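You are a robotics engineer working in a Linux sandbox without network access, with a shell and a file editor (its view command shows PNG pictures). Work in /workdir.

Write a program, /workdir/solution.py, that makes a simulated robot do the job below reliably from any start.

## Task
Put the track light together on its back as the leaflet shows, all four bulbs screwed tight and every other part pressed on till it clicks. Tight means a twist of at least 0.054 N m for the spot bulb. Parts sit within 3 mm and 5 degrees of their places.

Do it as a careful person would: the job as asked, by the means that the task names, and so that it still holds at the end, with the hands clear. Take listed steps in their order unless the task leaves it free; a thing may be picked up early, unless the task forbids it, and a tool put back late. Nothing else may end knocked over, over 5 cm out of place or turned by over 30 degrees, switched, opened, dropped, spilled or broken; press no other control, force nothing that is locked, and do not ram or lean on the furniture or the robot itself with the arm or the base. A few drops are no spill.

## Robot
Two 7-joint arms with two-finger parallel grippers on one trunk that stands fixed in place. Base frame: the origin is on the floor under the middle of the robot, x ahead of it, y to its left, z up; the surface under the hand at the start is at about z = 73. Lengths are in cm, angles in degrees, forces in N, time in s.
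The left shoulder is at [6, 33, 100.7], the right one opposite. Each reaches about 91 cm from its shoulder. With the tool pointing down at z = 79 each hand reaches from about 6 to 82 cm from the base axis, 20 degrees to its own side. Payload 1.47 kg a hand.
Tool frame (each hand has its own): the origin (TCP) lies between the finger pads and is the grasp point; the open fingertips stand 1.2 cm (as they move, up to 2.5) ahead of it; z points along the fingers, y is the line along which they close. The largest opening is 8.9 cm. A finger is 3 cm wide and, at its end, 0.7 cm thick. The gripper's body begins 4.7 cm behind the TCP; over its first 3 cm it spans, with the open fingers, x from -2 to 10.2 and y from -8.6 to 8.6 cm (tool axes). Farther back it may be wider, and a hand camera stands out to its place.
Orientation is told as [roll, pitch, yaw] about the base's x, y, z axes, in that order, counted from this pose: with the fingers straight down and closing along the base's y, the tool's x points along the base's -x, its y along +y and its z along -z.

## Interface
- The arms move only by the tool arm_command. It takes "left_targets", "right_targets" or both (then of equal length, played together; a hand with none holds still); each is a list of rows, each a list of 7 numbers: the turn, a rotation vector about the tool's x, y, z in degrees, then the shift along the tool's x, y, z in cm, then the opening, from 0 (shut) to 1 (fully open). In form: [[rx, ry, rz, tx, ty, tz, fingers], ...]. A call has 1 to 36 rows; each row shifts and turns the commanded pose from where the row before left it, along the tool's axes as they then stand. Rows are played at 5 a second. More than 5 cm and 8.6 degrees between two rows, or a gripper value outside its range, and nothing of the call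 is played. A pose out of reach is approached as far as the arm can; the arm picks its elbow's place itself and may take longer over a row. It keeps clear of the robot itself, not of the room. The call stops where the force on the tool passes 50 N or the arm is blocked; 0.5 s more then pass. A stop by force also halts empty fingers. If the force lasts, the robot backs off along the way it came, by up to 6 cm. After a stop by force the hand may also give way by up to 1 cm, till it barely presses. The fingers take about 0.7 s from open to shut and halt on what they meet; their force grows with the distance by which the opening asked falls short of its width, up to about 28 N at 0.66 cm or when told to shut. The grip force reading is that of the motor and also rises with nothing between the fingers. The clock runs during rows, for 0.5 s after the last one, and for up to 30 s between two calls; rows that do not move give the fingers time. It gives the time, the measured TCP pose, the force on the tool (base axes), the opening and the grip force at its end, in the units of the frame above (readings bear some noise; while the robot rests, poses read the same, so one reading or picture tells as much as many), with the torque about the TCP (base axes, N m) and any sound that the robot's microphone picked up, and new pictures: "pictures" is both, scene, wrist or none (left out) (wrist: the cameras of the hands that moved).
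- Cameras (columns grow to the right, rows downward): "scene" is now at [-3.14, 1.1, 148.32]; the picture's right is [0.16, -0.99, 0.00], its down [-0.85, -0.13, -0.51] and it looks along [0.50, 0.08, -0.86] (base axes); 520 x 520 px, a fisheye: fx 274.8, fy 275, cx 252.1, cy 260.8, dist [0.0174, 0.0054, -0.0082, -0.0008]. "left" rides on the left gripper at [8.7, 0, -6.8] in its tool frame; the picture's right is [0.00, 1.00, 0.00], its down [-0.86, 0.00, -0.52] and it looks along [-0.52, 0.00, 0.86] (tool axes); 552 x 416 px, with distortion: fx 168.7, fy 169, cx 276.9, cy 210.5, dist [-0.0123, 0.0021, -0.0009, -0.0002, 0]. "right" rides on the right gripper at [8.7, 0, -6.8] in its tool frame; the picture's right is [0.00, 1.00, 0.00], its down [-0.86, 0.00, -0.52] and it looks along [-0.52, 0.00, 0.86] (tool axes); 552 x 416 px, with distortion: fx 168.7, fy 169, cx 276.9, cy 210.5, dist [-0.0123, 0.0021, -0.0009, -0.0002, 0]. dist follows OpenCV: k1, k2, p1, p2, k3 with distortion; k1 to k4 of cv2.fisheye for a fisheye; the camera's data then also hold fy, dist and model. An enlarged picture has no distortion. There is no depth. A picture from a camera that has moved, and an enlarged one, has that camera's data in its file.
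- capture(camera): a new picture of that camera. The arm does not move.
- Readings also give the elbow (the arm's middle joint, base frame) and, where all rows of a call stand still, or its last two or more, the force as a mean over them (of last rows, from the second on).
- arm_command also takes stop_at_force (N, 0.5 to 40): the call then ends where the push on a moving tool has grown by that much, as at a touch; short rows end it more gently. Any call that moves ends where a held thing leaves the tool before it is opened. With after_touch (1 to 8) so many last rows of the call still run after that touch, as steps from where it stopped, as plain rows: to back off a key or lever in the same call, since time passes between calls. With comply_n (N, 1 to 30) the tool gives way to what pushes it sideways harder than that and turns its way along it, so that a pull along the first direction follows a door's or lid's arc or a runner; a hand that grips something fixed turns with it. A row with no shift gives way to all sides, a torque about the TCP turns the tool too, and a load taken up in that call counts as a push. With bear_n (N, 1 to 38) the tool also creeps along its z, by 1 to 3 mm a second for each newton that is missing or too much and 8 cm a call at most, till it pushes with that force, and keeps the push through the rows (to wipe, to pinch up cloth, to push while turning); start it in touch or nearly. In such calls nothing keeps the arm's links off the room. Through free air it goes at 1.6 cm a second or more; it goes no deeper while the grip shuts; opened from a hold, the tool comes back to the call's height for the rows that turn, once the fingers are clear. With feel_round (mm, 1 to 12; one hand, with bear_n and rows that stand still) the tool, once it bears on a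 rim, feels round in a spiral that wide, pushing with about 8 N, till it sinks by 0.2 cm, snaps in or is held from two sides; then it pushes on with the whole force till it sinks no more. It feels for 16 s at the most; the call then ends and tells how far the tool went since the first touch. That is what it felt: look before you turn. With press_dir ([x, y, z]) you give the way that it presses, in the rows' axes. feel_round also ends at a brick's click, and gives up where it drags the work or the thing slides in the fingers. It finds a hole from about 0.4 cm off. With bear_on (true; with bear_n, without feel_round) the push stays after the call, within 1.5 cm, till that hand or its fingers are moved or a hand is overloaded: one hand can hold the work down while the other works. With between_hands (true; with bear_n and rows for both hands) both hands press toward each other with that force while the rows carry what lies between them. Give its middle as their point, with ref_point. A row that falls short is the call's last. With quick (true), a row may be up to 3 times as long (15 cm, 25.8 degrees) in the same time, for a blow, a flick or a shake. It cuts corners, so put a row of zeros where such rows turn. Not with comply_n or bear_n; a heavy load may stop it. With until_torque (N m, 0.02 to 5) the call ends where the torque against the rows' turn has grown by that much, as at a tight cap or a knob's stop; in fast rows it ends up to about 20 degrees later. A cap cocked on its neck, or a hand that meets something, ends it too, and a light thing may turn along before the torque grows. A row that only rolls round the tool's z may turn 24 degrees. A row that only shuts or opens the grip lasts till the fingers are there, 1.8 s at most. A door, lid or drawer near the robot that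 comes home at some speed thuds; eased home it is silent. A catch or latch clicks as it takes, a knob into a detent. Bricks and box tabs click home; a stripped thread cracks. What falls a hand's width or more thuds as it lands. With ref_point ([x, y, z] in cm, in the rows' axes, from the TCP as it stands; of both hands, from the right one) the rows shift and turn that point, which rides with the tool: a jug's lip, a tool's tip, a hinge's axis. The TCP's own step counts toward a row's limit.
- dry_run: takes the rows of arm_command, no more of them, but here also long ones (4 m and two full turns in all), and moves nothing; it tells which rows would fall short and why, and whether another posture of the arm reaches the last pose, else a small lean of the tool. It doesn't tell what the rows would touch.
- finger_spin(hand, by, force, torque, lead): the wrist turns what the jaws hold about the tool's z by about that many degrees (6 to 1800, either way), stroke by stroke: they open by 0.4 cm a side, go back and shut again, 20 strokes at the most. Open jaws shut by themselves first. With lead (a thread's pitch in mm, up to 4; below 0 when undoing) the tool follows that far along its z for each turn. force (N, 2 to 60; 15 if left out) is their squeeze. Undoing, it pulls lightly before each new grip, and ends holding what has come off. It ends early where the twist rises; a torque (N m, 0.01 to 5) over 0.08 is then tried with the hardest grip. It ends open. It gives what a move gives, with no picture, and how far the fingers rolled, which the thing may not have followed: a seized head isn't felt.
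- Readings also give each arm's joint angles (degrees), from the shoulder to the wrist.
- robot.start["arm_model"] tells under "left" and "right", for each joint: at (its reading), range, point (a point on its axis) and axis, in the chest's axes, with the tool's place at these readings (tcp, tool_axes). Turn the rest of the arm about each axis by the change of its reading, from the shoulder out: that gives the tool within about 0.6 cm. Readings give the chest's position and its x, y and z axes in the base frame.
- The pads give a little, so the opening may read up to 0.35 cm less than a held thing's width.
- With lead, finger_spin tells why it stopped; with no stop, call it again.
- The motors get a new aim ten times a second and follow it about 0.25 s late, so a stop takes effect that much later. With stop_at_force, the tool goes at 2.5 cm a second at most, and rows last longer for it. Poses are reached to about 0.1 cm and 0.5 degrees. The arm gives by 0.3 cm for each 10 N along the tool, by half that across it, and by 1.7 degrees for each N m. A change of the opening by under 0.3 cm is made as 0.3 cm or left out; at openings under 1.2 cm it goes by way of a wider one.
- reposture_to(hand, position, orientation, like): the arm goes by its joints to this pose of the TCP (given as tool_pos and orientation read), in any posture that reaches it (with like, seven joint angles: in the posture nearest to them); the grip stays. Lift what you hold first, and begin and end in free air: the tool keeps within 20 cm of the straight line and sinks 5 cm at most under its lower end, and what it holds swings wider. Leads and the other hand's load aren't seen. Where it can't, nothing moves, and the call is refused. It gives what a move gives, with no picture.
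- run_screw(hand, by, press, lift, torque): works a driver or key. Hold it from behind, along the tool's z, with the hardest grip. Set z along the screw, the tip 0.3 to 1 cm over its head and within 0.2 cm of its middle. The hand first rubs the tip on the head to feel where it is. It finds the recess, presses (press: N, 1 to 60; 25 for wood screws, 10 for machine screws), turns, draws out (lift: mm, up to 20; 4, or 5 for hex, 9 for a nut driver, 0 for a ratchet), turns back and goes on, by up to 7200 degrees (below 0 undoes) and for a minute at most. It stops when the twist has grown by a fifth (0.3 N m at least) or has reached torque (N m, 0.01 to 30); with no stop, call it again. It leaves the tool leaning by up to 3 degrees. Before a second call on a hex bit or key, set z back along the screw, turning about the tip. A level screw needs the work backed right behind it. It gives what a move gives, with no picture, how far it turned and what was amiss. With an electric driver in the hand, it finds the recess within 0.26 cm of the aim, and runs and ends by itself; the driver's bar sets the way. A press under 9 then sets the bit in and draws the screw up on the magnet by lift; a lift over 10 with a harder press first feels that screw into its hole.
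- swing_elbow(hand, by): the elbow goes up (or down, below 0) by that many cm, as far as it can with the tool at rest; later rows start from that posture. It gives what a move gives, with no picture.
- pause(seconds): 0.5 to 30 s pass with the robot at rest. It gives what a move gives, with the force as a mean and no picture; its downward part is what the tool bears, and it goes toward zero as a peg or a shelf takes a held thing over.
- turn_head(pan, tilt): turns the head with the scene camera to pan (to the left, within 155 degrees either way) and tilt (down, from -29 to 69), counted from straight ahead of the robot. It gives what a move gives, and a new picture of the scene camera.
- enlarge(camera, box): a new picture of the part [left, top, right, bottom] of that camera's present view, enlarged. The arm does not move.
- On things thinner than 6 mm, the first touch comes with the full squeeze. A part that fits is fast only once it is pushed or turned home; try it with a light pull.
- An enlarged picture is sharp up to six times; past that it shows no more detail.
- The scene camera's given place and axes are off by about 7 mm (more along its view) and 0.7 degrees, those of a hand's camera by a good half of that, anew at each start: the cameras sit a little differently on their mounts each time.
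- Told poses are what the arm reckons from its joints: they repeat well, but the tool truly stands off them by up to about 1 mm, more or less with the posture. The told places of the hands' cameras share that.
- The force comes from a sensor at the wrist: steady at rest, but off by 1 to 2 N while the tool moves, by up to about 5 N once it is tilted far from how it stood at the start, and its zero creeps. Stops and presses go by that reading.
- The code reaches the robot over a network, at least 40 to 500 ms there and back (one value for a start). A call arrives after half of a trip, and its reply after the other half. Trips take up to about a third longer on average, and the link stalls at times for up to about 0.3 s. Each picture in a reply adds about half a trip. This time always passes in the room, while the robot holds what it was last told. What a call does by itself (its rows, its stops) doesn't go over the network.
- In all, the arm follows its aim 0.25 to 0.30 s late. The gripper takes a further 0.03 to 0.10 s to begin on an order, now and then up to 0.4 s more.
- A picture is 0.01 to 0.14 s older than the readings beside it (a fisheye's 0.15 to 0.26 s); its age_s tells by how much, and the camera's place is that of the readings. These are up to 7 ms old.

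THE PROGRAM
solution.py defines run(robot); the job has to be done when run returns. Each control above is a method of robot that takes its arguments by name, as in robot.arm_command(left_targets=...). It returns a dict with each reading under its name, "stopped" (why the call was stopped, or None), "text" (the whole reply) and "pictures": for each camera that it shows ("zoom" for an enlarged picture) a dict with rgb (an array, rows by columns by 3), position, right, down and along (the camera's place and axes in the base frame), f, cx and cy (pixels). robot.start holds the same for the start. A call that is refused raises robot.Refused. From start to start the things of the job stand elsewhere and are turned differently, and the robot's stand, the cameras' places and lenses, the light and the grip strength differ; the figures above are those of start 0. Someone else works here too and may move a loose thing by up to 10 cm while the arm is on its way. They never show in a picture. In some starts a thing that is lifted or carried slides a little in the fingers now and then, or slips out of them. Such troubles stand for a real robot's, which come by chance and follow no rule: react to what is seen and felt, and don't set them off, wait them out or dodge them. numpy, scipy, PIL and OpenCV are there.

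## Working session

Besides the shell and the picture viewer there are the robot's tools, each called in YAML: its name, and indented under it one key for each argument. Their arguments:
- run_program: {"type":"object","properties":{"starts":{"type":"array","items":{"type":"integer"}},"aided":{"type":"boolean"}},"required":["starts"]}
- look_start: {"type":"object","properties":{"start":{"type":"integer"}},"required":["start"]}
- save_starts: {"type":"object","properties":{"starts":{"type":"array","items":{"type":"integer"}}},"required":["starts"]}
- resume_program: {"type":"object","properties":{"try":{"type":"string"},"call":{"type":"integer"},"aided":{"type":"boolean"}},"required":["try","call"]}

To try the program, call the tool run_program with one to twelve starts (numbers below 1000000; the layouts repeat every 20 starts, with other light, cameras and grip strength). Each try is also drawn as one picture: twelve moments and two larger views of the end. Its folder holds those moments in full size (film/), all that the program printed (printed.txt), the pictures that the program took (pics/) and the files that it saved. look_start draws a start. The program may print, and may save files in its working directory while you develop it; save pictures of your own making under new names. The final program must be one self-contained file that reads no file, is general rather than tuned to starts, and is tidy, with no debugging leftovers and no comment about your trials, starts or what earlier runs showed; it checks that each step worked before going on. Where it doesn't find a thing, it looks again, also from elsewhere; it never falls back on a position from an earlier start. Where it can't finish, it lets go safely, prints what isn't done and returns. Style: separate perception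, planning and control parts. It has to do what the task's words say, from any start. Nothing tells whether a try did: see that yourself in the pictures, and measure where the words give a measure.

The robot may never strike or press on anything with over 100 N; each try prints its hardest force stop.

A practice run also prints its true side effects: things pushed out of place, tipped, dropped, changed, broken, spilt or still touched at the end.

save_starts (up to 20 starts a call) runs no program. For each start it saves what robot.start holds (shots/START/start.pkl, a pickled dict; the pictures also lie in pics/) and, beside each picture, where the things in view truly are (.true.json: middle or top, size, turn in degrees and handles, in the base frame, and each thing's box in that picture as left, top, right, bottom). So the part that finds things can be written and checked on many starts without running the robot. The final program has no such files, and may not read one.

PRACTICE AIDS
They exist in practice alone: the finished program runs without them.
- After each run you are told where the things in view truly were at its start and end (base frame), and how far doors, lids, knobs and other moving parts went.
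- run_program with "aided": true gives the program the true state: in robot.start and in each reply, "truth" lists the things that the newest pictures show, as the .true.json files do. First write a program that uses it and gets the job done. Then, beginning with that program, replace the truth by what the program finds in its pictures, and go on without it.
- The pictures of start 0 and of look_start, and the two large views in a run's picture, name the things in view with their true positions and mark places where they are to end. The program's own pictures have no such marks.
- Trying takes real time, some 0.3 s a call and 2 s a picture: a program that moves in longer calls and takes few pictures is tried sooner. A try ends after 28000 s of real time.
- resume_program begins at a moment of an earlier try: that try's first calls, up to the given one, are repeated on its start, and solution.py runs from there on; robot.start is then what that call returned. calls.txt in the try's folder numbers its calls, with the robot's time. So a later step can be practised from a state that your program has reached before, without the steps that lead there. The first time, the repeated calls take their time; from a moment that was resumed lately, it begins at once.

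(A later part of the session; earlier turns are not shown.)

run_program:
  starts: [0,1,2,3,28,5,30,31,20,9,22,23]

```text
start 0: the program ran to its end; ended at 1701 s after 637 calls; force stops 0; side effects: none; picture: runs/026_start0/film.png
truly, at the start (base frame, cm): end stop middle [70.8, 39.2, 76.2], turned -90.0 degrees; track adapter middle [54.5, 25.7, 78.8], turned -90.0 degrees; track adapter middle [54.5, -13.3, 78.8], turned -90.0 degrees; track adapter middle [54.5, -22.3, 78.8], turned -90.0 degrees; end stop middle [70.8, -35.8, 76.2], turned -90.0 degrees; lamp holder middle [45.5, 16.9, 77.2], turned -90.0 degrees; lamp holder middle [45.5, -4.1, 77.2], turned -90.0 degrees; power connector middle [63.0, 39.2, 76.2], turned -90.0 degrees; lamp holder middle [45.5, -13.5, 77.2], turned -90.0 degrees; spot bulb middle [45.5, 35.2, 78.3], turned -90.0 degrees; connector cover middle [63.5, -36.6, 76.9], turned -90.0 degrees; spot bulb middle [45.5, -22.8, 78.3], turned -90.0 degrees; spot bulb middle [45.5, -31.8, 78.3], turned -90.0 degrees; lamp shade middle [54.5, 35.2, 77.7], turned -90.0 degrees; track adapter middle [54.5, 16.7, 78.8], turned -90.0 degrees; lamp shade middle [54.5, -3.8, 77.7], turned -90.0 degrees
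truly, at the end (base frame, cm): end stop middle [65.9, 30.4, 77.6], turned 90.0 degrees; track adapter middle [65.9, 24.2, 80.2], turned -90.0 degrees; track adapter middle [66.0, -10.3, 80.2], turned -90.0 degrees; track adapter middle [66.0, -20.8, 80.2], turned -90.0 degrees; end stop middle [66.0, -27.0, 77.6], turned -90.0 degrees; lamp holder middle [65.9, 24.2, 85.2], turned -89.0 degrees; lamp holder middle [66.0, -10.3, 85.2], turned -90.0 degrees; power connector middle [65.9, 1.7, 77.6], turned -90.0 degrees; lamp holder middle [66.0, -20.8, 85.2], turned -90.0 degrees; spot bulb middle [45.5, 35.2, 78.3], turned -90.0 degrees; connector cover middle [65.9, 1.7, 77.7], turned -90.0 degrees; spot bulb middle [50.2, -23.8, 78.9], turned -96.0 degrees; spot bulb middle [45.5, -31.8, 78.3], turned -90.0 degrees; lamp shade middle [54.5, 35.2, 77.7], turned -90.0 degrees; track adapter middle [65.9, 13.7, 80.2], turned -90.0 degrees; lamp shade middle [54.5, -3.8, 77.7], turned -90.0 degrees
126 TEST end stop p
158 end stop: toppled
164 end stop: it isn't where it was
1053 TEST bulb r
1084 bulb: toppled
1090 bulb: it isn't where it was
1685 Given up: one bulb is nowhere to be seen
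1701 Not done: 4 x bulb, 4 x shade
cpu 786 []

start 1: the program ran to its end; ended at 1322 s after 592 calls; force stops 0; side effects: none; picture: runs/026_start1/film.png
truly, at the start (base frame, cm): end stop middle [70.8, 39.2, 76.2], turned -90.0 degrees; track adapter middle [54.5, 25.7, 78.8], turned -90.0 degrees; track adapter middle [54.5, -13.3, 78.8], turned -90.0 degrees; track adapter middle [54.5, -22.3, 78.8], turned -90.0 degrees; end stop middle [70.8, -35.8, 76.2], turned -90.0 degrees; lamp holder middle [45.5, 16.9, 77.2], turned -90.0 degrees; lamp holder middle [45.5, -4.1, 77.2], turned -90.0 degrees; power connector middle [63.0, 39.2, 76.2], turned -90.0 degrees; lamp holder middle [45.5, -13.5, 77.2], turned -90.0 degrees; spot bulb middle [45.5, 35.2, 78.3], turned -90.0 degrees; connector cover middle [63.5, -36.6, 76.9], turned -90.0 degrees; spot bulb middle [45.5, -22.8, 78.3], turned -90.0 degrees; spot bulb middle [45.5, -31.8, 78.3], turned -90.0 degrees; lamp shade middle [54.5, 35.2, 77.7], turned -90.0 degrees; track adapter middle [54.5, 16.7, 78.8], turned -90.0 degrees; lamp shade middle [54.5, -3.8, 77.7], turned -90.0 degrees
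truly, at the end (base frame, cm): end stop middle [66.0, 30.5, 77.6], turned -90.0 degrees; track adapter middle [66.0, 24.3, 80.2], turned -90.0 degrees; track adapter middle [65.9, -10.2, 80.2], turned -90.0 degrees; track adapter middle [65.9, -20.7, 80.2], turned -91.0 degrees; end stop middle [65.9, -26.9, 77.6], turned -90.0 degrees; lamp holder middle [66.0, 24.3, 85.2], turned -92.0 degrees; lamp holder middle [65.9, -10.2, 85.2], turned -99.0 degrees; power connector middle [66.0, 1.8, 77.6], turned 90.0 degrees; lamp holder middle [66.0, -20.7, 85.2], turned -97.0 degrees; spot bulb middle [66.0, 13.8, 88.4], turned -100.0 degrees; connector cover middle [66.0, 1.8, 77.7], turned -90.0 degrees; spot bulb middle [66.0, -20.7, 88.4], turned -96.0 degrees; spot bulb middle [65.9, -10.2, 88.4], turned -96.0 degrees; lamp shade middle [65.9, 24.3, 89.5], turned -90.0 degrees; track adapter middle [66.0, 13.8, 80.2], turned -90.0 degrees; lamp shade middle [65.9, -10.2, 89.5], turned -90.0 degrees
179 TEST power connector r
212 power connector: toppled
218 power connector: it isn't where it was
581 TEST holder r
612 holder: toppled
1322 The track light is put together.
cpu 62 []

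start 2: the program ran to its end; ended at 1312 s after 594 calls; force stops 0; side effects: none; picture: runs/026_start2/film.png
truly, at the start (base frame, cm): end stop middle [70.8, 39.2, 76.2], turned -90.0 degrees; track adapter middle [54.5, 25.7, 78.8], turned -90.0 degrees; track adapter middle [54.5, -13.3, 78.8], turned -90.0 degrees; track adapter middle [54.5, -22.3, 78.8], turned -90.0 degrees; end stop middle [70.8, -35.8, 76.2], turned -90.0 degrees; lamp holder middle [45.5, 16.9, 77.2], turned -90.0 degrees; lamp holder middle [45.5, -4.1, 77.2], turned -90.0 degrees; power connector middle [63.0, 39.2, 76.2], turned -90.0 degrees; lamp holder middle [45.5, -13.5, 77.2], turned -90.0 degrees; spot bulb middle [45.5, 35.2, 78.3], turned -90.0 degrees; connector cover middle [63.5, -36.6, 76.9], turned -90.0 degrees; spot bulb middle [45.5, -22.8, 78.3], turned -90.0 degrees; spot bulb middle [45.5, -31.8, 78.3], turned -90.0 degrees; lamp shade middle [54.5, 35.2, 77.7], turned -90.0 degrees; track adapter middle [54.5, 16.7, 78.8], turned -90.0 degrees; lamp shade middle [54.5, -3.8, 77.7], turned -90.0 degrees
truly, at the end (base frame, cm): end stop middle [65.9, 30.4, 77.6], turned -90.0 degrees; track adapter middle [66.0, 24.2, 80.2], turned -90.0 degrees; track adapter middle [66.0, -10.3, 80.2], turned -90.0 degrees; track adapter middle [66.0, -20.8, 80.2], turned -90.0 degrees; end stop middle [66.0, -27.0, 77.6], turned -90.0 degrees; lamp holder middle [66.0, 24.2, 85.2], turned -124.0 degrees; lamp holder middle [66.0, -10.3, 85.2], turned -96.0 degrees; power connector middle [66.0, 1.7, 77.6], turned -90.0 degrees; lamp holder middle [66.0, -20.8, 85.2], turned -97.0 degrees; spot bulb middle [66.0, 13.7, 88.4], turned -95.0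 degrees; connector cover middle [66.0, 1.7, 77.7], turned -90.0 degrees; spot bulb middle [66.0, -20.8, 88.4], turned -96.0 degrees; spot bulb middle [66.0, -10.3, 88.4], turned -96.0 degrees; lamp shade middle [66.0, 24.2, 89.5], turned -90.0 degrees; track adapter middle [66.0, 13.7, 80.2], turned -90.0 degrees; lamp shade middle [66.0, -10.3, 89.5], turned -90.0 degrees
226 TEST cover r
259 cover: toppled
264 cover: it isn't where it was
1036 TEST shade r
1073 shade: toppled
1078 shade: it isn't where it was
1312 The track light is put together.
cpu 107 []

start 3: the program ran to its end; ended at 1508 s after 600 calls; force stops 0; side effects: none; picture: runs/026_start3/film.png
truly, at the start (base frame, cm): end stop middle [70.8, 39.2, 76.2], turned -90.0 degrees; track adapter middle [54.5, 25.7, 78.8], turned -90.0 degrees; track adapter middle [54.5, -13.3, 78.8], turned -90.0 degrees; track adapter middle [54.5, -22.3, 78.8], turned -90.0 degrees; end stop middle [70.8, -35.8, 76.2], turned -90.0 degrees; lamp holder middle [45.5, 16.9, 77.2], turned -90.0 degrees; lamp holder middle [45.5, -4.1, 77.2], turned -90.0 degrees; power connector middle [63.0, 39.2, 76.2], turned -90.0 degrees; lamp holder middle [45.5, -13.5, 77.2], turned -90.0 degrees; spot bulb middle [45.5, 35.2, 78.3], turned -90.0 degrees; connector cover middle [63.5, -36.6, 76.9], turned -90.0 degrees; spot bulb middle [45.5, -22.8, 78.3], turned -90.0 degrees; spot bulb middle [45.5, -31.8, 78.3], turned -90.0 degrees; lamp shade middle [54.5, 35.2, 77.7], turned -90.0 degrees; track adapter middle [54.5, 16.7, 78.8], turned -90.0 degrees; lamp shade middle [54.5, -3.8, 77.7], turned -90.0 degrees
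truly, at the end (base frame, cm): end stop middle [65.9, 30.4, 77.6], turned -90.0 degrees; track adapter middle [65.9, 24.2, 80.2], turned -90.0 degrees; track adapter middle [66.0, -10.3, 80.2], turned -90.0 degrees; track adapter middle [66.0, -20.8, 80.2], turned -90.0 degrees; end stop middle [66.0, -27.0, 77.6], turned -90.0 degrees; lamp holder middle [65.9, 24.2, 85.2], turned -104.0 degrees; lamp holder middle [66.0, -10.3, 85.2], turned -110.0 degrees; power connector middle [65.9, 1.7, 77.6], turned -90.0 degrees; lamp holder middle [66.0, -20.8, 85.2], turned -95.0 degrees; spot bulb middle [65.9, 13.7, 88.4], turned -95.0 degrees; connector cover middle [65.9, 1.7, 77.7], turned -90.0 degrees; spot bulb middle [66.0, -20.8, 88.4], turned -95.0 degrees; spot bulb middle [66.0, -10.3, 88.4], turned -110.0 degrees; lamp shade middle [65.9, 24.2, 89.5], turned -90.0 degrees; track adapter middle [65.9, 13.7, 80.2], turned -90.0 degrees; lamp shade middle [66.0, -10.3, 89.5], turned -90.0 degrees
250 TEST cover u
322 cover: turned over
536 TEST adapter r
570 adapter: toppled
1508 The track light is put together.
cpu 91 []

start 28: the program ran to its end; ended at 1682 s after 660 calls; force stops 0; side effects: none; picture: runs/026_start28/film.png
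truly, at the start (base frame, cm): end stop middle [70.8, 39.2, 76.2], turned -90.0 degrees; track adapter middle [54.5, 25.7, 78.8], turned -90.0 degrees; track adapter middle [54.5, -13.3, 78.8], turned -90.0 degrees; track adapter middle [54.5, -22.3, 78.8], turned -90.0 degrees; end stop middle [70.8, -35.8, 76.2], turned -90.0 degrees; lamp holder middle [45.5, 16.9, 77.2], turned -90.0 degrees; lamp holder middle [45.5, -4.1, 77.2], turned -90.0 degrees; power connector middle [63.0, 39.2, 76.2], turned -90.0 degrees; lamp holder middle [45.5, -13.5, 77.2], turned -90.0 degrees; spot bulb middle [45.5, 35.2, 78.3], turned -90.0 degrees; connector cover middle [63.5, -36.6, 76.9], turned -90.0 degrees; spot bulb middle [45.5, -22.8, 78.3], turned -90.0 degrees; spot bulb middle [45.5, -31.8, 78.3], turned -90.0 degrees; lamp shade middle [54.5, 35.2, 77.7], turned -90.0 degrees; track adapter middle [54.5, 16.7, 78.8], turned -90.0 degrees; lamp shade middle [54.5, -3.8, 77.7], turned -90.0 degrees
truly, at the end (base frame, cm): end stop middle [65.9, 30.4, 77.6], turned -90.0 degrees; track adapter middle [65.9, 24.2, 80.2], turned -90.0 degrees; track adapter middle [66.0, -10.3, 80.2], turned -90.0 degrees; track adapter middle [66.1, -20.8, 80.2], turned -90.0 degrees; end stop middle [66.1, -27.0, 77.6], turned -90.0 degrees; lamp holder middle [65.9, 24.2, 85.2], turned -115.0 degrees; lamp holder middle [66.1, -10.3, 85.2], turned -107.0 degrees; power connector middle [66.0, 1.6, 77.6], turned -90.0 degrees; lamp holder middle [66.1, -20.8, 85.2], turned -108.0 degrees; spot bulb middle [65.9, 24.2, 88.4], turned -114.0 degrees; connector cover middle [66.0, 1.7, 77.7], turned -90.0 degrees; spot bulb middle [66.1, -20.8, 88.4], turned -107.0 degrees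; spot bulb middle [66.1, -10.3, 88.4], turned -107.0 degrees; lamp shade middle [65.9, 24.2, 89.5], turned -90.0 degrees; track adapter middle [66.0, 13.7, 80.2], turned -90.0 degrees; lamp shade middle [66.1, -10.3, 89.5], turned -90.0 degrees
108 TEST end stop u
194 end stop: turned over
1047 TEST bulb u
1116 bulb: turned over
1681 The track light is put together.
cpu 87 []

start 5: the program ran to its end; ended at 1528 s after 683 calls; force stops 0; side effects: none; picture: runs/026_start5/film.png
truly, at the start (base frame, cm): end stop middle [70.8, 39.2, 76.2], turned -90.0 degrees; track adapter middle [54.5, 25.7, 78.8], turned -90.0 degrees; track adapter middle [54.5, -13.3, 78.8], turned -90.0 degrees; track adapter middle [54.5, -22.3, 78.8], turned -90.0 degrees; end stop middle [70.8, -35.8, 76.2], turned -90.0 degrees; lamp holder middle [45.5, 16.9, 77.2], turned -90.0 degrees; lamp holder middle [45.5, -4.1, 77.2], turned -90.0 degrees; power connector middle [63.0, 39.2, 76.2], turned -90.0 degrees; lamp holder middle [45.5, -13.5, 77.2], turned -90.0 degrees; spot bulb middle [45.5, 35.2, 78.3], turned -90.0 degrees; connector cover middle [63.5, -36.6, 76.9], turned -90.0 degrees; spot bulb middle [45.5, -22.8, 78.3], turned -90.0 degrees; spot bulb middle [45.5, -31.8, 78.3], turned -90.0 degrees; lamp shade middle [54.5, 35.2, 77.7], turned -90.0 degrees; track adapter middle [54.5, 16.7, 78.8], turned -90.0 degrees; lamp shade middle [54.5, -3.8, 77.7], turned -90.0 degrees
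truly, at the end (base frame, cm): end stop middle [65.9, 30.4, 77.6], turned -90.0 degrees; track adapter middle [65.9, 13.7, 80.2], turned -90.0 degrees; track adapter middle [65.9, -10.3, 80.2], turned -90.0 degrees; track adapter middle [65.9, -20.8, 80.2], turned -90.0 degrees; end stop middle [65.9, -27.0, 77.6], turned -90.0 degrees; lamp holder middle [65.9, 24.2, 85.2], turned -101.0 degrees; lamp holder middle [66.0, -10.3, 85.2], turned -118.0 degrees; power connector middle [65.9, 1.7, 77.6], turned -90.0 degrees; lamp holder middle [65.9, -20.8, 85.2], turned -96.0 degrees; spot bulb middle [65.9, 13.7, 88.4], turned -107.0 degrees; connector cover middle [65.9, 1.7, 77.7], turned -90.0 degrees; spot bulb middle [65.9, -20.8, 88.4], turned -96.0 degrees; spot bulb middle [66.0, -10.3, 88.4], turned -114.0 degrees; lamp shade middle [65.9, 24.2, 89.5], turned -90.0 degrees; track adapter middle [65.9, 24.2, 80.2], turned -90.0 degrees; lamp shade middle [65.9, -20.8, 89.5], turned -90.0 degrees
324 TEST adapter p
356 adapter: toppled
360 adapter: it isn't where it was
698 holder: it slipped in the fingers
1269 TEST shade u
1330 shade: turned over
1363 shade: it isn't where it was
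1528 The track light is put together.
cpu 130 ['698: 7 (right hand): the held thing left the ']

start 30: the program ran to its end; ended at 1324 s after 637 calls; force stops 0; side effects: none; picture: runs/026_start30/film.png
truly, at the start (base frame, cm): end stop middle [70.8, 39.2, 76.2], turned -90.0 degrees; track adapter middle [54.5, 25.7, 78.8], turned -90.0 degrees; track adapter middle [54.5, -13.3, 78.8], turned -90.0 degrees; track adapter middle [54.5, -22.3, 78.8], turned -90.0 degrees; end stop middle [70.8, -35.8, 76.2], turned -90.0 degrees; lamp holder middle [45.5, 16.9, 77.2], turned -90.0 degrees; lamp holder middle [45.5, -4.1, 77.2], turned -90.0 degrees; power connector middle [63.0, 39.2, 76.2], turned -90.0 degrees; lamp holder middle [45.5, -13.5, 77.2], turned -90.0 degrees; spot bulb middle [45.5, 35.2, 78.3], turned -90.0 degrees; connector cover middle [63.5, -36.6, 76.9], turned -90.0 degrees; spot bulb middle [45.5, -22.8, 78.3], turned -90.0 degrees; spot bulb middle [45.5, -31.8, 78.3], turned -90.0 degrees; lamp shade middle [54.5, 35.2, 77.7], turned -90.0 degrees; track adapter middle [54.5, 16.7, 78.8], turned -90.0 degrees; lamp shade middle [54.5, -3.8, 77.7], turned -90.0 degrees
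truly, at the end (base frame, cm): end stop middle [65.9, 30.4, 77.6], turned 90.0 degrees; track adapter middle [65.9, 24.2, 80.2], turned -90.0 degrees; track adapter middle [66.0, -10.3, 80.2], turned -90.0 degrees; track adapter middle [66.0, -20.8, 80.2], turned -90.0 degrees; end stop middle [66.0, -27.0, 77.6], turned -90.0 degrees; lamp holder middle [65.9, 24.2, 85.2], turned -95.0 degrees; lamp holder middle [66.0, -10.3, 85.2], turned -101.0 degrees; power connector middle [65.9, 1.6, 77.6], turned -90.0 degrees; lamp holder middle [66.0, -20.8, 85.2], turned -102.0 degrees; spot bulb middle [65.9, 13.7, 88.4], turned -97.0 degrees; connector cover middle [65.9, 1.7, 77.7], turned -90.0 degrees; spot bulb middle [66.0, -20.8, 88.4], turned -97.0 degrees; spot bulb middle [66.0, -10.3, 88.4], turned -104.0 degrees; lamp shade middle [65.9, 24.2, 89.5], turned -94.0 degrees; track adapter middle [65.9, 13.7, 80.2], turned -90.0 degrees; lamp shade middle [66.0, -10.3, 89.5], turned -93.0 degrees
128 TEST end stop R
156 end stop: toppled
162 end stop: it isn't where it was
193 end stop: it slipped in the fingers
197 end stop: it isn't where it was
588 TEST holder u
662 holder: the other hand doesn't get hold of it
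1324 The track light is put together.
cpu 69 ['193: 5 (left hand): the held thing left the t']

start 31: the program ran to its end; ended at 1720 s after 668 calls; force stops 0; side effects: none; picture: runs/026_start31/film.png
truly, at the start (base frame, cm): end stop middle [70.8, 39.2, 76.2], turned -90.0 degrees; track adapter middle [54.5, 25.7, 78.8], turned -90.0 degrees; track adapter middle [54.5, -13.3, 78.8], turned -90.0 degrees; track adapter middle [54.5, -22.3, 78.8], turned -90.0 degrees; end stop middle [70.8, -35.8, 76.2], turned -90.0 degrees; lamp holder middle [45.5, 16.9, 77.2], turned -90.0 degrees; lamp holder middle [45.5, -4.1, 77.2], turned -90.0 degrees; power connector middle [63.0, 39.2, 76.2], turned -90.0 degrees; lamp holder middle [45.5, -13.5, 77.2], turned -90.0 degrees; spot bulb middle [45.5, 35.2, 78.3], turned -90.0 degrees; connector cover middle [63.5, -36.6, 76.9], turned -90.0 degrees; spot bulb middle [45.5, -22.8, 78.3], turned -90.0 degrees; spot bulb middle [45.5, -31.8, 78.3], turned -90.0 degrees; lamp shade middle [54.5, 35.2, 77.7], turned -90.0 degrees; track adapter middle [54.5, 16.7, 78.8], turned -90.0 degrees; lamp shade middle [54.5, -3.8, 77.7], turned -90.0 degrees
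truly, at the end (base frame, cm): end stop middle [66.0, 30.4, 77.6], turned -90.0 degrees; track adapter middle [66.0, 24.2, 80.2], turned -90.0 degrees; track adapter middle [65.9, -10.3, 80.2], turned -90.0 degrees; track adapter middle [65.9, -20.8, 80.2], turned -90.0 degrees; end stop middle [65.9, -27.0, 77.6], turned -90.0 degrees; lamp holder middle [66.0, 24.2, 85.2], turned -117.0 degrees; lamp holder middle [65.9, -10.3, 85.2], turned -105.0 degrees; power connector middle [65.9, 1.7, 77.6], turned -90.0 degrees; lamp holder middle [65.9, -20.8, 85.2], turned -114.0 degrees; spot bulb middle [66.0, 24.2, 88.4], turned -116.0 degrees; connector cover middle [65.9, 1.7, 77.7], turned -90.0 degrees; spot bulb middle [65.9, -20.8, 88.4], turned -110.0 degrees; spot bulb middle [65.9, -10.3, 88.4], turned -106.0 degrees; lamp shade middle [66.0, 24.2, 89.5], turned -90.0 degrees; track adapter middle [66.0, 13.7, 80.2], turned -90.0 degrees; lamp shade middle [65.9, -10.3, 89.5], turned -91.0 degrees
202 TEST power connector u
275 power connector: turned over
1001 TEST bulb r
1034 bulb: toppled
1040 bulb: it isn't where it was
1236 bulb: it isn't where it was
1720 The track light is put together.
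cpu 116 []

start 20: the program ran to its end; ended at 1277 s after 274 calls; force stops 0; side effects: none; picture: runs/026_start20/film.png
truly, at the start (base frame, cm): end stop middle [70.8, 39.2, 76.2], turned -90.0 degrees; track adapter middle [54.5, 25.7, 78.8], turned -90.0 degrees; track adapter middle [54.5, -13.3, 78.8], turned -90.0 degrees; track adapter middle [54.5, -22.3, 78.8], turned -90.0 degrees; end stop middle [70.8, -35.8, 76.2], turned -90.0 degrees; lamp holder middle [45.5, 16.9, 77.2], turned -90.0 degrees; lamp holder middle [45.5, -4.1, 77.2], turned -90.0 degrees; power connector middle [63.0, 39.2, 76.2], turned -90.0 degrees; lamp holder middle [45.5, -13.5, 77.2], turned -90.0 degrees; spot bulb middle [45.5, 35.2, 78.3], turned -90.0 degrees; connector cover middle [63.5, -36.6, 76.9], turned -90.0 degrees; spot bulb middle [45.5, -22.8, 78.3], turned -90.0 degrees; spot bulb middle [45.5, -31.8, 78.3], turned -90.0 degrees; lamp shade middle [54.5, 35.2, 77.7], turned -90.0 degrees; track adapter middle [54.5, 16.7, 78.8], turned -90.0 degrees; lamp shade middle [54.5, -3.8, 77.7], turned -90.0 degrees
truly, at the end (base frame, cm): end stop middle [65.9, 30.4, 77.6], turned -90.0 degrees; track adapter middle [54.5, 25.7, 78.8], turned -90.0 degrees; track adapter middle [54.6, -13.1, 78.8], turned -91.0 degrees; track adapter middle [51.8, -15.5, 77.2], turned 88.0 degrees; end stop middle [66.0, -27.0, 77.6], turned -90.0 degrees; lamp holder middle [45.5, 16.9, 77.2], turned -90.0 degrees; lamp holder middle [45.5, -4.1, 77.2], turned -90.0 degrees; power connector middle [65.9, 1.7, 77.6], turned -90.0 degrees; lamp holder middle [45.5, -13.5, 77.2], turned -90.0 degrees; spot bulb middle [45.5, 35.2, 78.3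], turned -90.0 degrees; connector cover middle [65.9, 1.7, 77.7], turned -90.0 degrees; spot bulb middle [45.5, -22.8, 78.3], turned -90.0 degrees; spot bulb middle [45.5, -31.8, 78.3], turned -90.0 degrees; lamp shade middle [54.5, 35.2, 77.7], turned -90.0 degrees; track adapter middle [54.5, 16.7, 78.8], turned -90.0 degrees; lamp shade middle [54.5, -3.8, 77.7], turned -90.0 degrees
240 TEST adapter R
270 adapter: toppled
274 adapter: it isn't where it was
1244 Given up: one adapter is nowhere to be seen
1277 Not done: 4 x adapter, 4 x holder, 4 x bulb, 4 x shade
cpu 1038 []

start 9: the program ran to its end; ended at 1107 s after 572 calls; force stops 0; side effects: none; picture: runs/026_start9/film.png
truly, at the start (base frame, cm): end stop middle [70.8, 39.2, 76.2], turned -90.0 degrees; track adapter middle [54.5, 25.7, 78.8], turned -90.0 degrees; track adapter middle [54.5, -13.3, 78.8], turned -90.0 degrees; track adapter middle [54.5, -22.3, 78.8], turned -90.0 degrees; end stop middle [70.8, -35.8, 76.2], turned -90.0 degrees; lamp holder middle [45.5, 16.9, 77.2], turned -90.0 degrees; lamp holder middle [45.5, -4.1, 77.2], turned -90.0 degrees; power connector middle [63.0, 39.2, 76.2], turned -90.0 degrees; lamp holder middle [45.5, -13.5, 77.2], turned -90.0 degrees; spot bulb middle [45.5, 35.2, 78.3], turned -90.0 degrees; connector cover middle [63.5, -36.6, 76.9], turned -90.0 degrees; spot bulb middle [45.5, -22.8, 78.3], turned -90.0 degrees; spot bulb middle [45.5, -31.8, 78.3], turned -90.0 degrees; lamp shade middle [54.5, 35.2, 77.7], turned -90.0 degrees; track adapter middle [54.5, 16.7, 78.8], turned -90.0 degrees; lamp shade middle [54.5, -3.8, 77.7], turned -90.0 degrees
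truly, at the end (base frame, cm): end stop middle [65.8, 30.4, 77.6], turned -90.0 degrees; track adapter middle [65.9, 24.2, 80.2], turned -90.0 degrees; track adapter middle [66.0, -10.3, 80.2], turned -90.0 degrees; track adapter middle [66.0, -20.8, 80.2], turned -90.0 degrees; end stop middle [66.0, -27.0, 77.6], turned -90.0 degrees; lamp holder middle [45.5, 15.5, 77.2], turned 105.0 degrees; lamp holder middle [65.7, 13.7, 85.3], turned -90.0 degrees; power connector middle [65.9, 1.6, 77.6], turned -90.0 degrees; lamp holder middle [66.0, -20.8, 85.2], turned -90.0 degrees; spot bulb middle [45.5, 35.2, 78.3], turned -90.0 degrees; connector cover middle [65.9, 1.7, 77.7], turned -90.0 degrees; spot bulb middle [45.5, -22.8, 78.3], turned -90.0 degrees; spot bulb middle [45.5, -31.8, 78.3], turned -90.0 degrees; lamp shade middle [54.5, 35.2, 77.7], turned -90.0 degrees; track adapter middle [65.8, 13.7, 80.2], turned -90.0 degrees; lamp shade middle [54.5, -3.8, 77.7], turned -90.0 degrees
371 adapter: it slipped in the fingers
381 adapter: it isn't where it was
537 TEST holder p
571 holder: toppled
576 holder: it isn't where it was
814 holder: the adapter isn't seen where it should be
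870 holder: the track isn't found
916 holder: the track isn't found
964 holder: the track isn't found
1010 holder: the track isn't found
1057 holder: the track isn't found
1102 holder: the track isn't found
1102 Given up: one holder can't be put on
1107 Not done: 1 x holder, 4 x bulb, 4 x shade
cpu 153 ['371: 5 (left hand): the held thing left the t']

start 22: the program ran to its end; ended at 1222 s after 547 calls; force stops 0; side effects: none; picture: runs/026_start22/film.png
truly, at the start (base frame, cm): end stop middle [70.8, 39.2, 76.2], turned -90.0 degrees; track adapter middle [54.5, 25.7, 78.8], turned -90.0 degrees; track adapter middle [54.5, -13.3, 78.8], turned -90.0 degrees; track adapter middle [54.5, -22.3, 78.8], turned -90.0 degrees; end stop middle [70.8, -35.8, 76.2], turned -90.0 degrees; lamp holder middle [45.5, 16.9, 77.2], turned -90.0 degrees; lamp holder middle [45.5, -4.1, 77.2], turned -90.0 degrees; power connector middle [63.0, 39.2, 76.2], turned -90.0 degrees; lamp holder middle [45.5, -13.5, 77.2], turned -90.0 degrees; spot bulb middle [45.5, 35.2, 78.3], turned -90.0 degrees; connector cover middle [63.5, -36.6, 76.9], turned -90.0 degrees; spot bulb middle [45.5, -22.8, 78.3], turned -90.0 degrees; spot bulb middle [45.5, -31.8, 78.3], turned -90.0 degrees; lamp shade middle [54.5, 35.2, 77.7], turned -90.0 degrees; track adapter middle [54.5, 16.7, 78.8], turned -90.0 degrees; lamp shade middle [54.5, -3.8, 77.7], turned -90.0 degrees
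truly, at the end (base frame, cm): end stop middle [65.9, 30.4, 77.6], turned -90.0 degrees; track adapter middle [65.9, 24.2, 80.2], turned -90.0 degrees; track adapter middle [66.0, -10.3, 80.2], turned -90.0 degrees; track adapter middle [66.0, -20.8, 80.2], turned -90.0 degrees; end stop middle [66.0, -27.0, 77.6], turned -90.0 degrees; lamp holder middle [65.9, 24.2, 85.2], turned -111.0 degrees; lamp holder middle [66.0, -10.3, 85.2], turned -165.0 degrees; power connector middle [66.0, 1.7, 77.6], turned -90.0 degrees; lamp holder middle [66.0, -20.8, 85.2], turned -117.0 degrees; spot bulb middle [66.0, 13.7, 88.4], turned -104.0 degrees; connector cover middle [66.0, 1.7, 77.7], turned -90.0 degrees; spot bulb middle [66.0, -20.8, 88.4], turned -117.0 degrees; spot bulb middle [66.0, -10.3, 88.4], turned -126.0 degrees; lamp shade middle [65.9, 24.2, 89.5], turned -85.0 degrees; track adapter middle [66.0, 13.7, 80.2], turned -90.0 degrees; lamp shade middle [66.1, -10.3, 89.5], turned -91.0 degrees
1222 The track light is put together.
cpu 47 []

start 23: the program ran to its end; ended at 1150 s after 541 calls; force stops 0; side effects: none; picture: runs/026_start23/film.png
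truly, at the start (base frame, cm): end stop middle [70.8, 39.2, 76.2], turned -90.0 degrees; track adapter middle [54.5, 25.7, 78.8], turned -90.0 degrees; track adapter middle [54.5, -13.3, 78.8], turned -90.0 degrees; track adapter middle [54.5, -22.3, 78.8], turned -90.0 degrees; end stop middle [70.8, -35.8, 76.2], turned -90.0 degrees; lamp holder middle [45.5, 16.9, 77.2], turned -90.0 degrees; lamp holder middle [45.5, -4.1, 77.2], turned -90.0 degrees; power connector middle [63.0, 39.2, 76.2], turned -90.0 degrees; lamp holder middle [45.5, -13.5, 77.2], turned -90.0 degrees; spot bulb middle [45.5, 35.2, 78.3], turned -90.0 degrees; connector cover middle [63.5, -36.6, 76.9], turned -90.0 degrees; spot bulb middle [45.5, -22.8, 78.3], turned -90.0 degrees; spot bulb middle [45.5, -31.8, 78.3], turned -90.0 degrees; lamp shade middle [54.5, 35.2, 77.7], turned -90.0 degrees; track adapter middle [54.5, 16.7, 78.8], turned -90.0 degrees; lamp shade middle [54.5, -3.8, 77.7], turned -90.0 degrees
truly, at the end (base frame, cm): end stop middle [66.2, 30.4, 77.6], turned -90.0 degrees; track adapter middle [66.2, 24.2, 80.2], turned -90.0 degrees; track adapter middle [66.0, -10.3, 80.2], turned -90.0 degrees; track adapter middle [66.0, -20.8, 80.2], turned -90.0 degrees; end stop middle [66.0, -27.0, 77.6], turned -90.0 degrees; lamp holder middle [66.2, 24.2, 85.2], turned -109.0 degrees; lamp holder middle [66.0, -10.3, 85.2], turned -114.0 degrees; power connector middle [66.1, 1.6, 77.6], turned -90.0 degrees; lamp holder middle [66.0, -20.8, 85.2], turned -110.0 degrees; spot bulb middle [66.2, 13.7, 88.4], turned -105.0 degrees; connector cover middle [66.1, 1.7, 77.7], turned -90.0 degrees; spot bulb middle [66.0, -20.8, 88.4], turned -110.0 degrees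; spot bulb middle [66.0, -10.3, 88.4], turned -114.0 degrees; lamp shade middle [66.2, 24.2, 89.5], turned -91.0 degrees; track adapter middle [66.1, 13.7, 80.2], turned -90.0 degrees; lamp shade middle [66.0, -10.3, 89.5], turned -90.0 degrees
1149 The track light is put together.
cpu 46 []
```

```bash
cd /workdir && cp -r src dev/bak/src_026 && wc -l src/*.py dev/*.py && ls runs | tail -15
```

```text
   229 src/a_geometry.py
    91 src/b_catalogue.py
   180 src/c_view.py
   199 src/d_detect.py
   414 src/e_planning.py
   212 src/f_control.py
   465 src/g_job.py
    51 dev/base.py
    39 dev/cal0.py
    22 dev/cal15.py
    91 dev/debug.py
     6 dev/dim2.py
    48 dev/dims.py
    14 dev/dimt.py
    53 dev/exp.py
    15 dev/kin.py
    53 dev/lib.py
    22 dev/meas.py
    19 dev/mont.py
     6 dev/show.py
  1343 dev/solution_019.py
  1460 dev/solution_022.py
    26 dev/stats.py
    11 dev/t_det.py
    15 dev/t_hand.py
    32 dev/x_full.py
    42 dev/x_topple.py
  5158 total
025_start31
025_start5
025_start9
026_start0
026_start1
026_start2
026_start20
026_start22
026_start23
026_start28
026_start3
026_start30
026_start31
026_start5
026_start9
```

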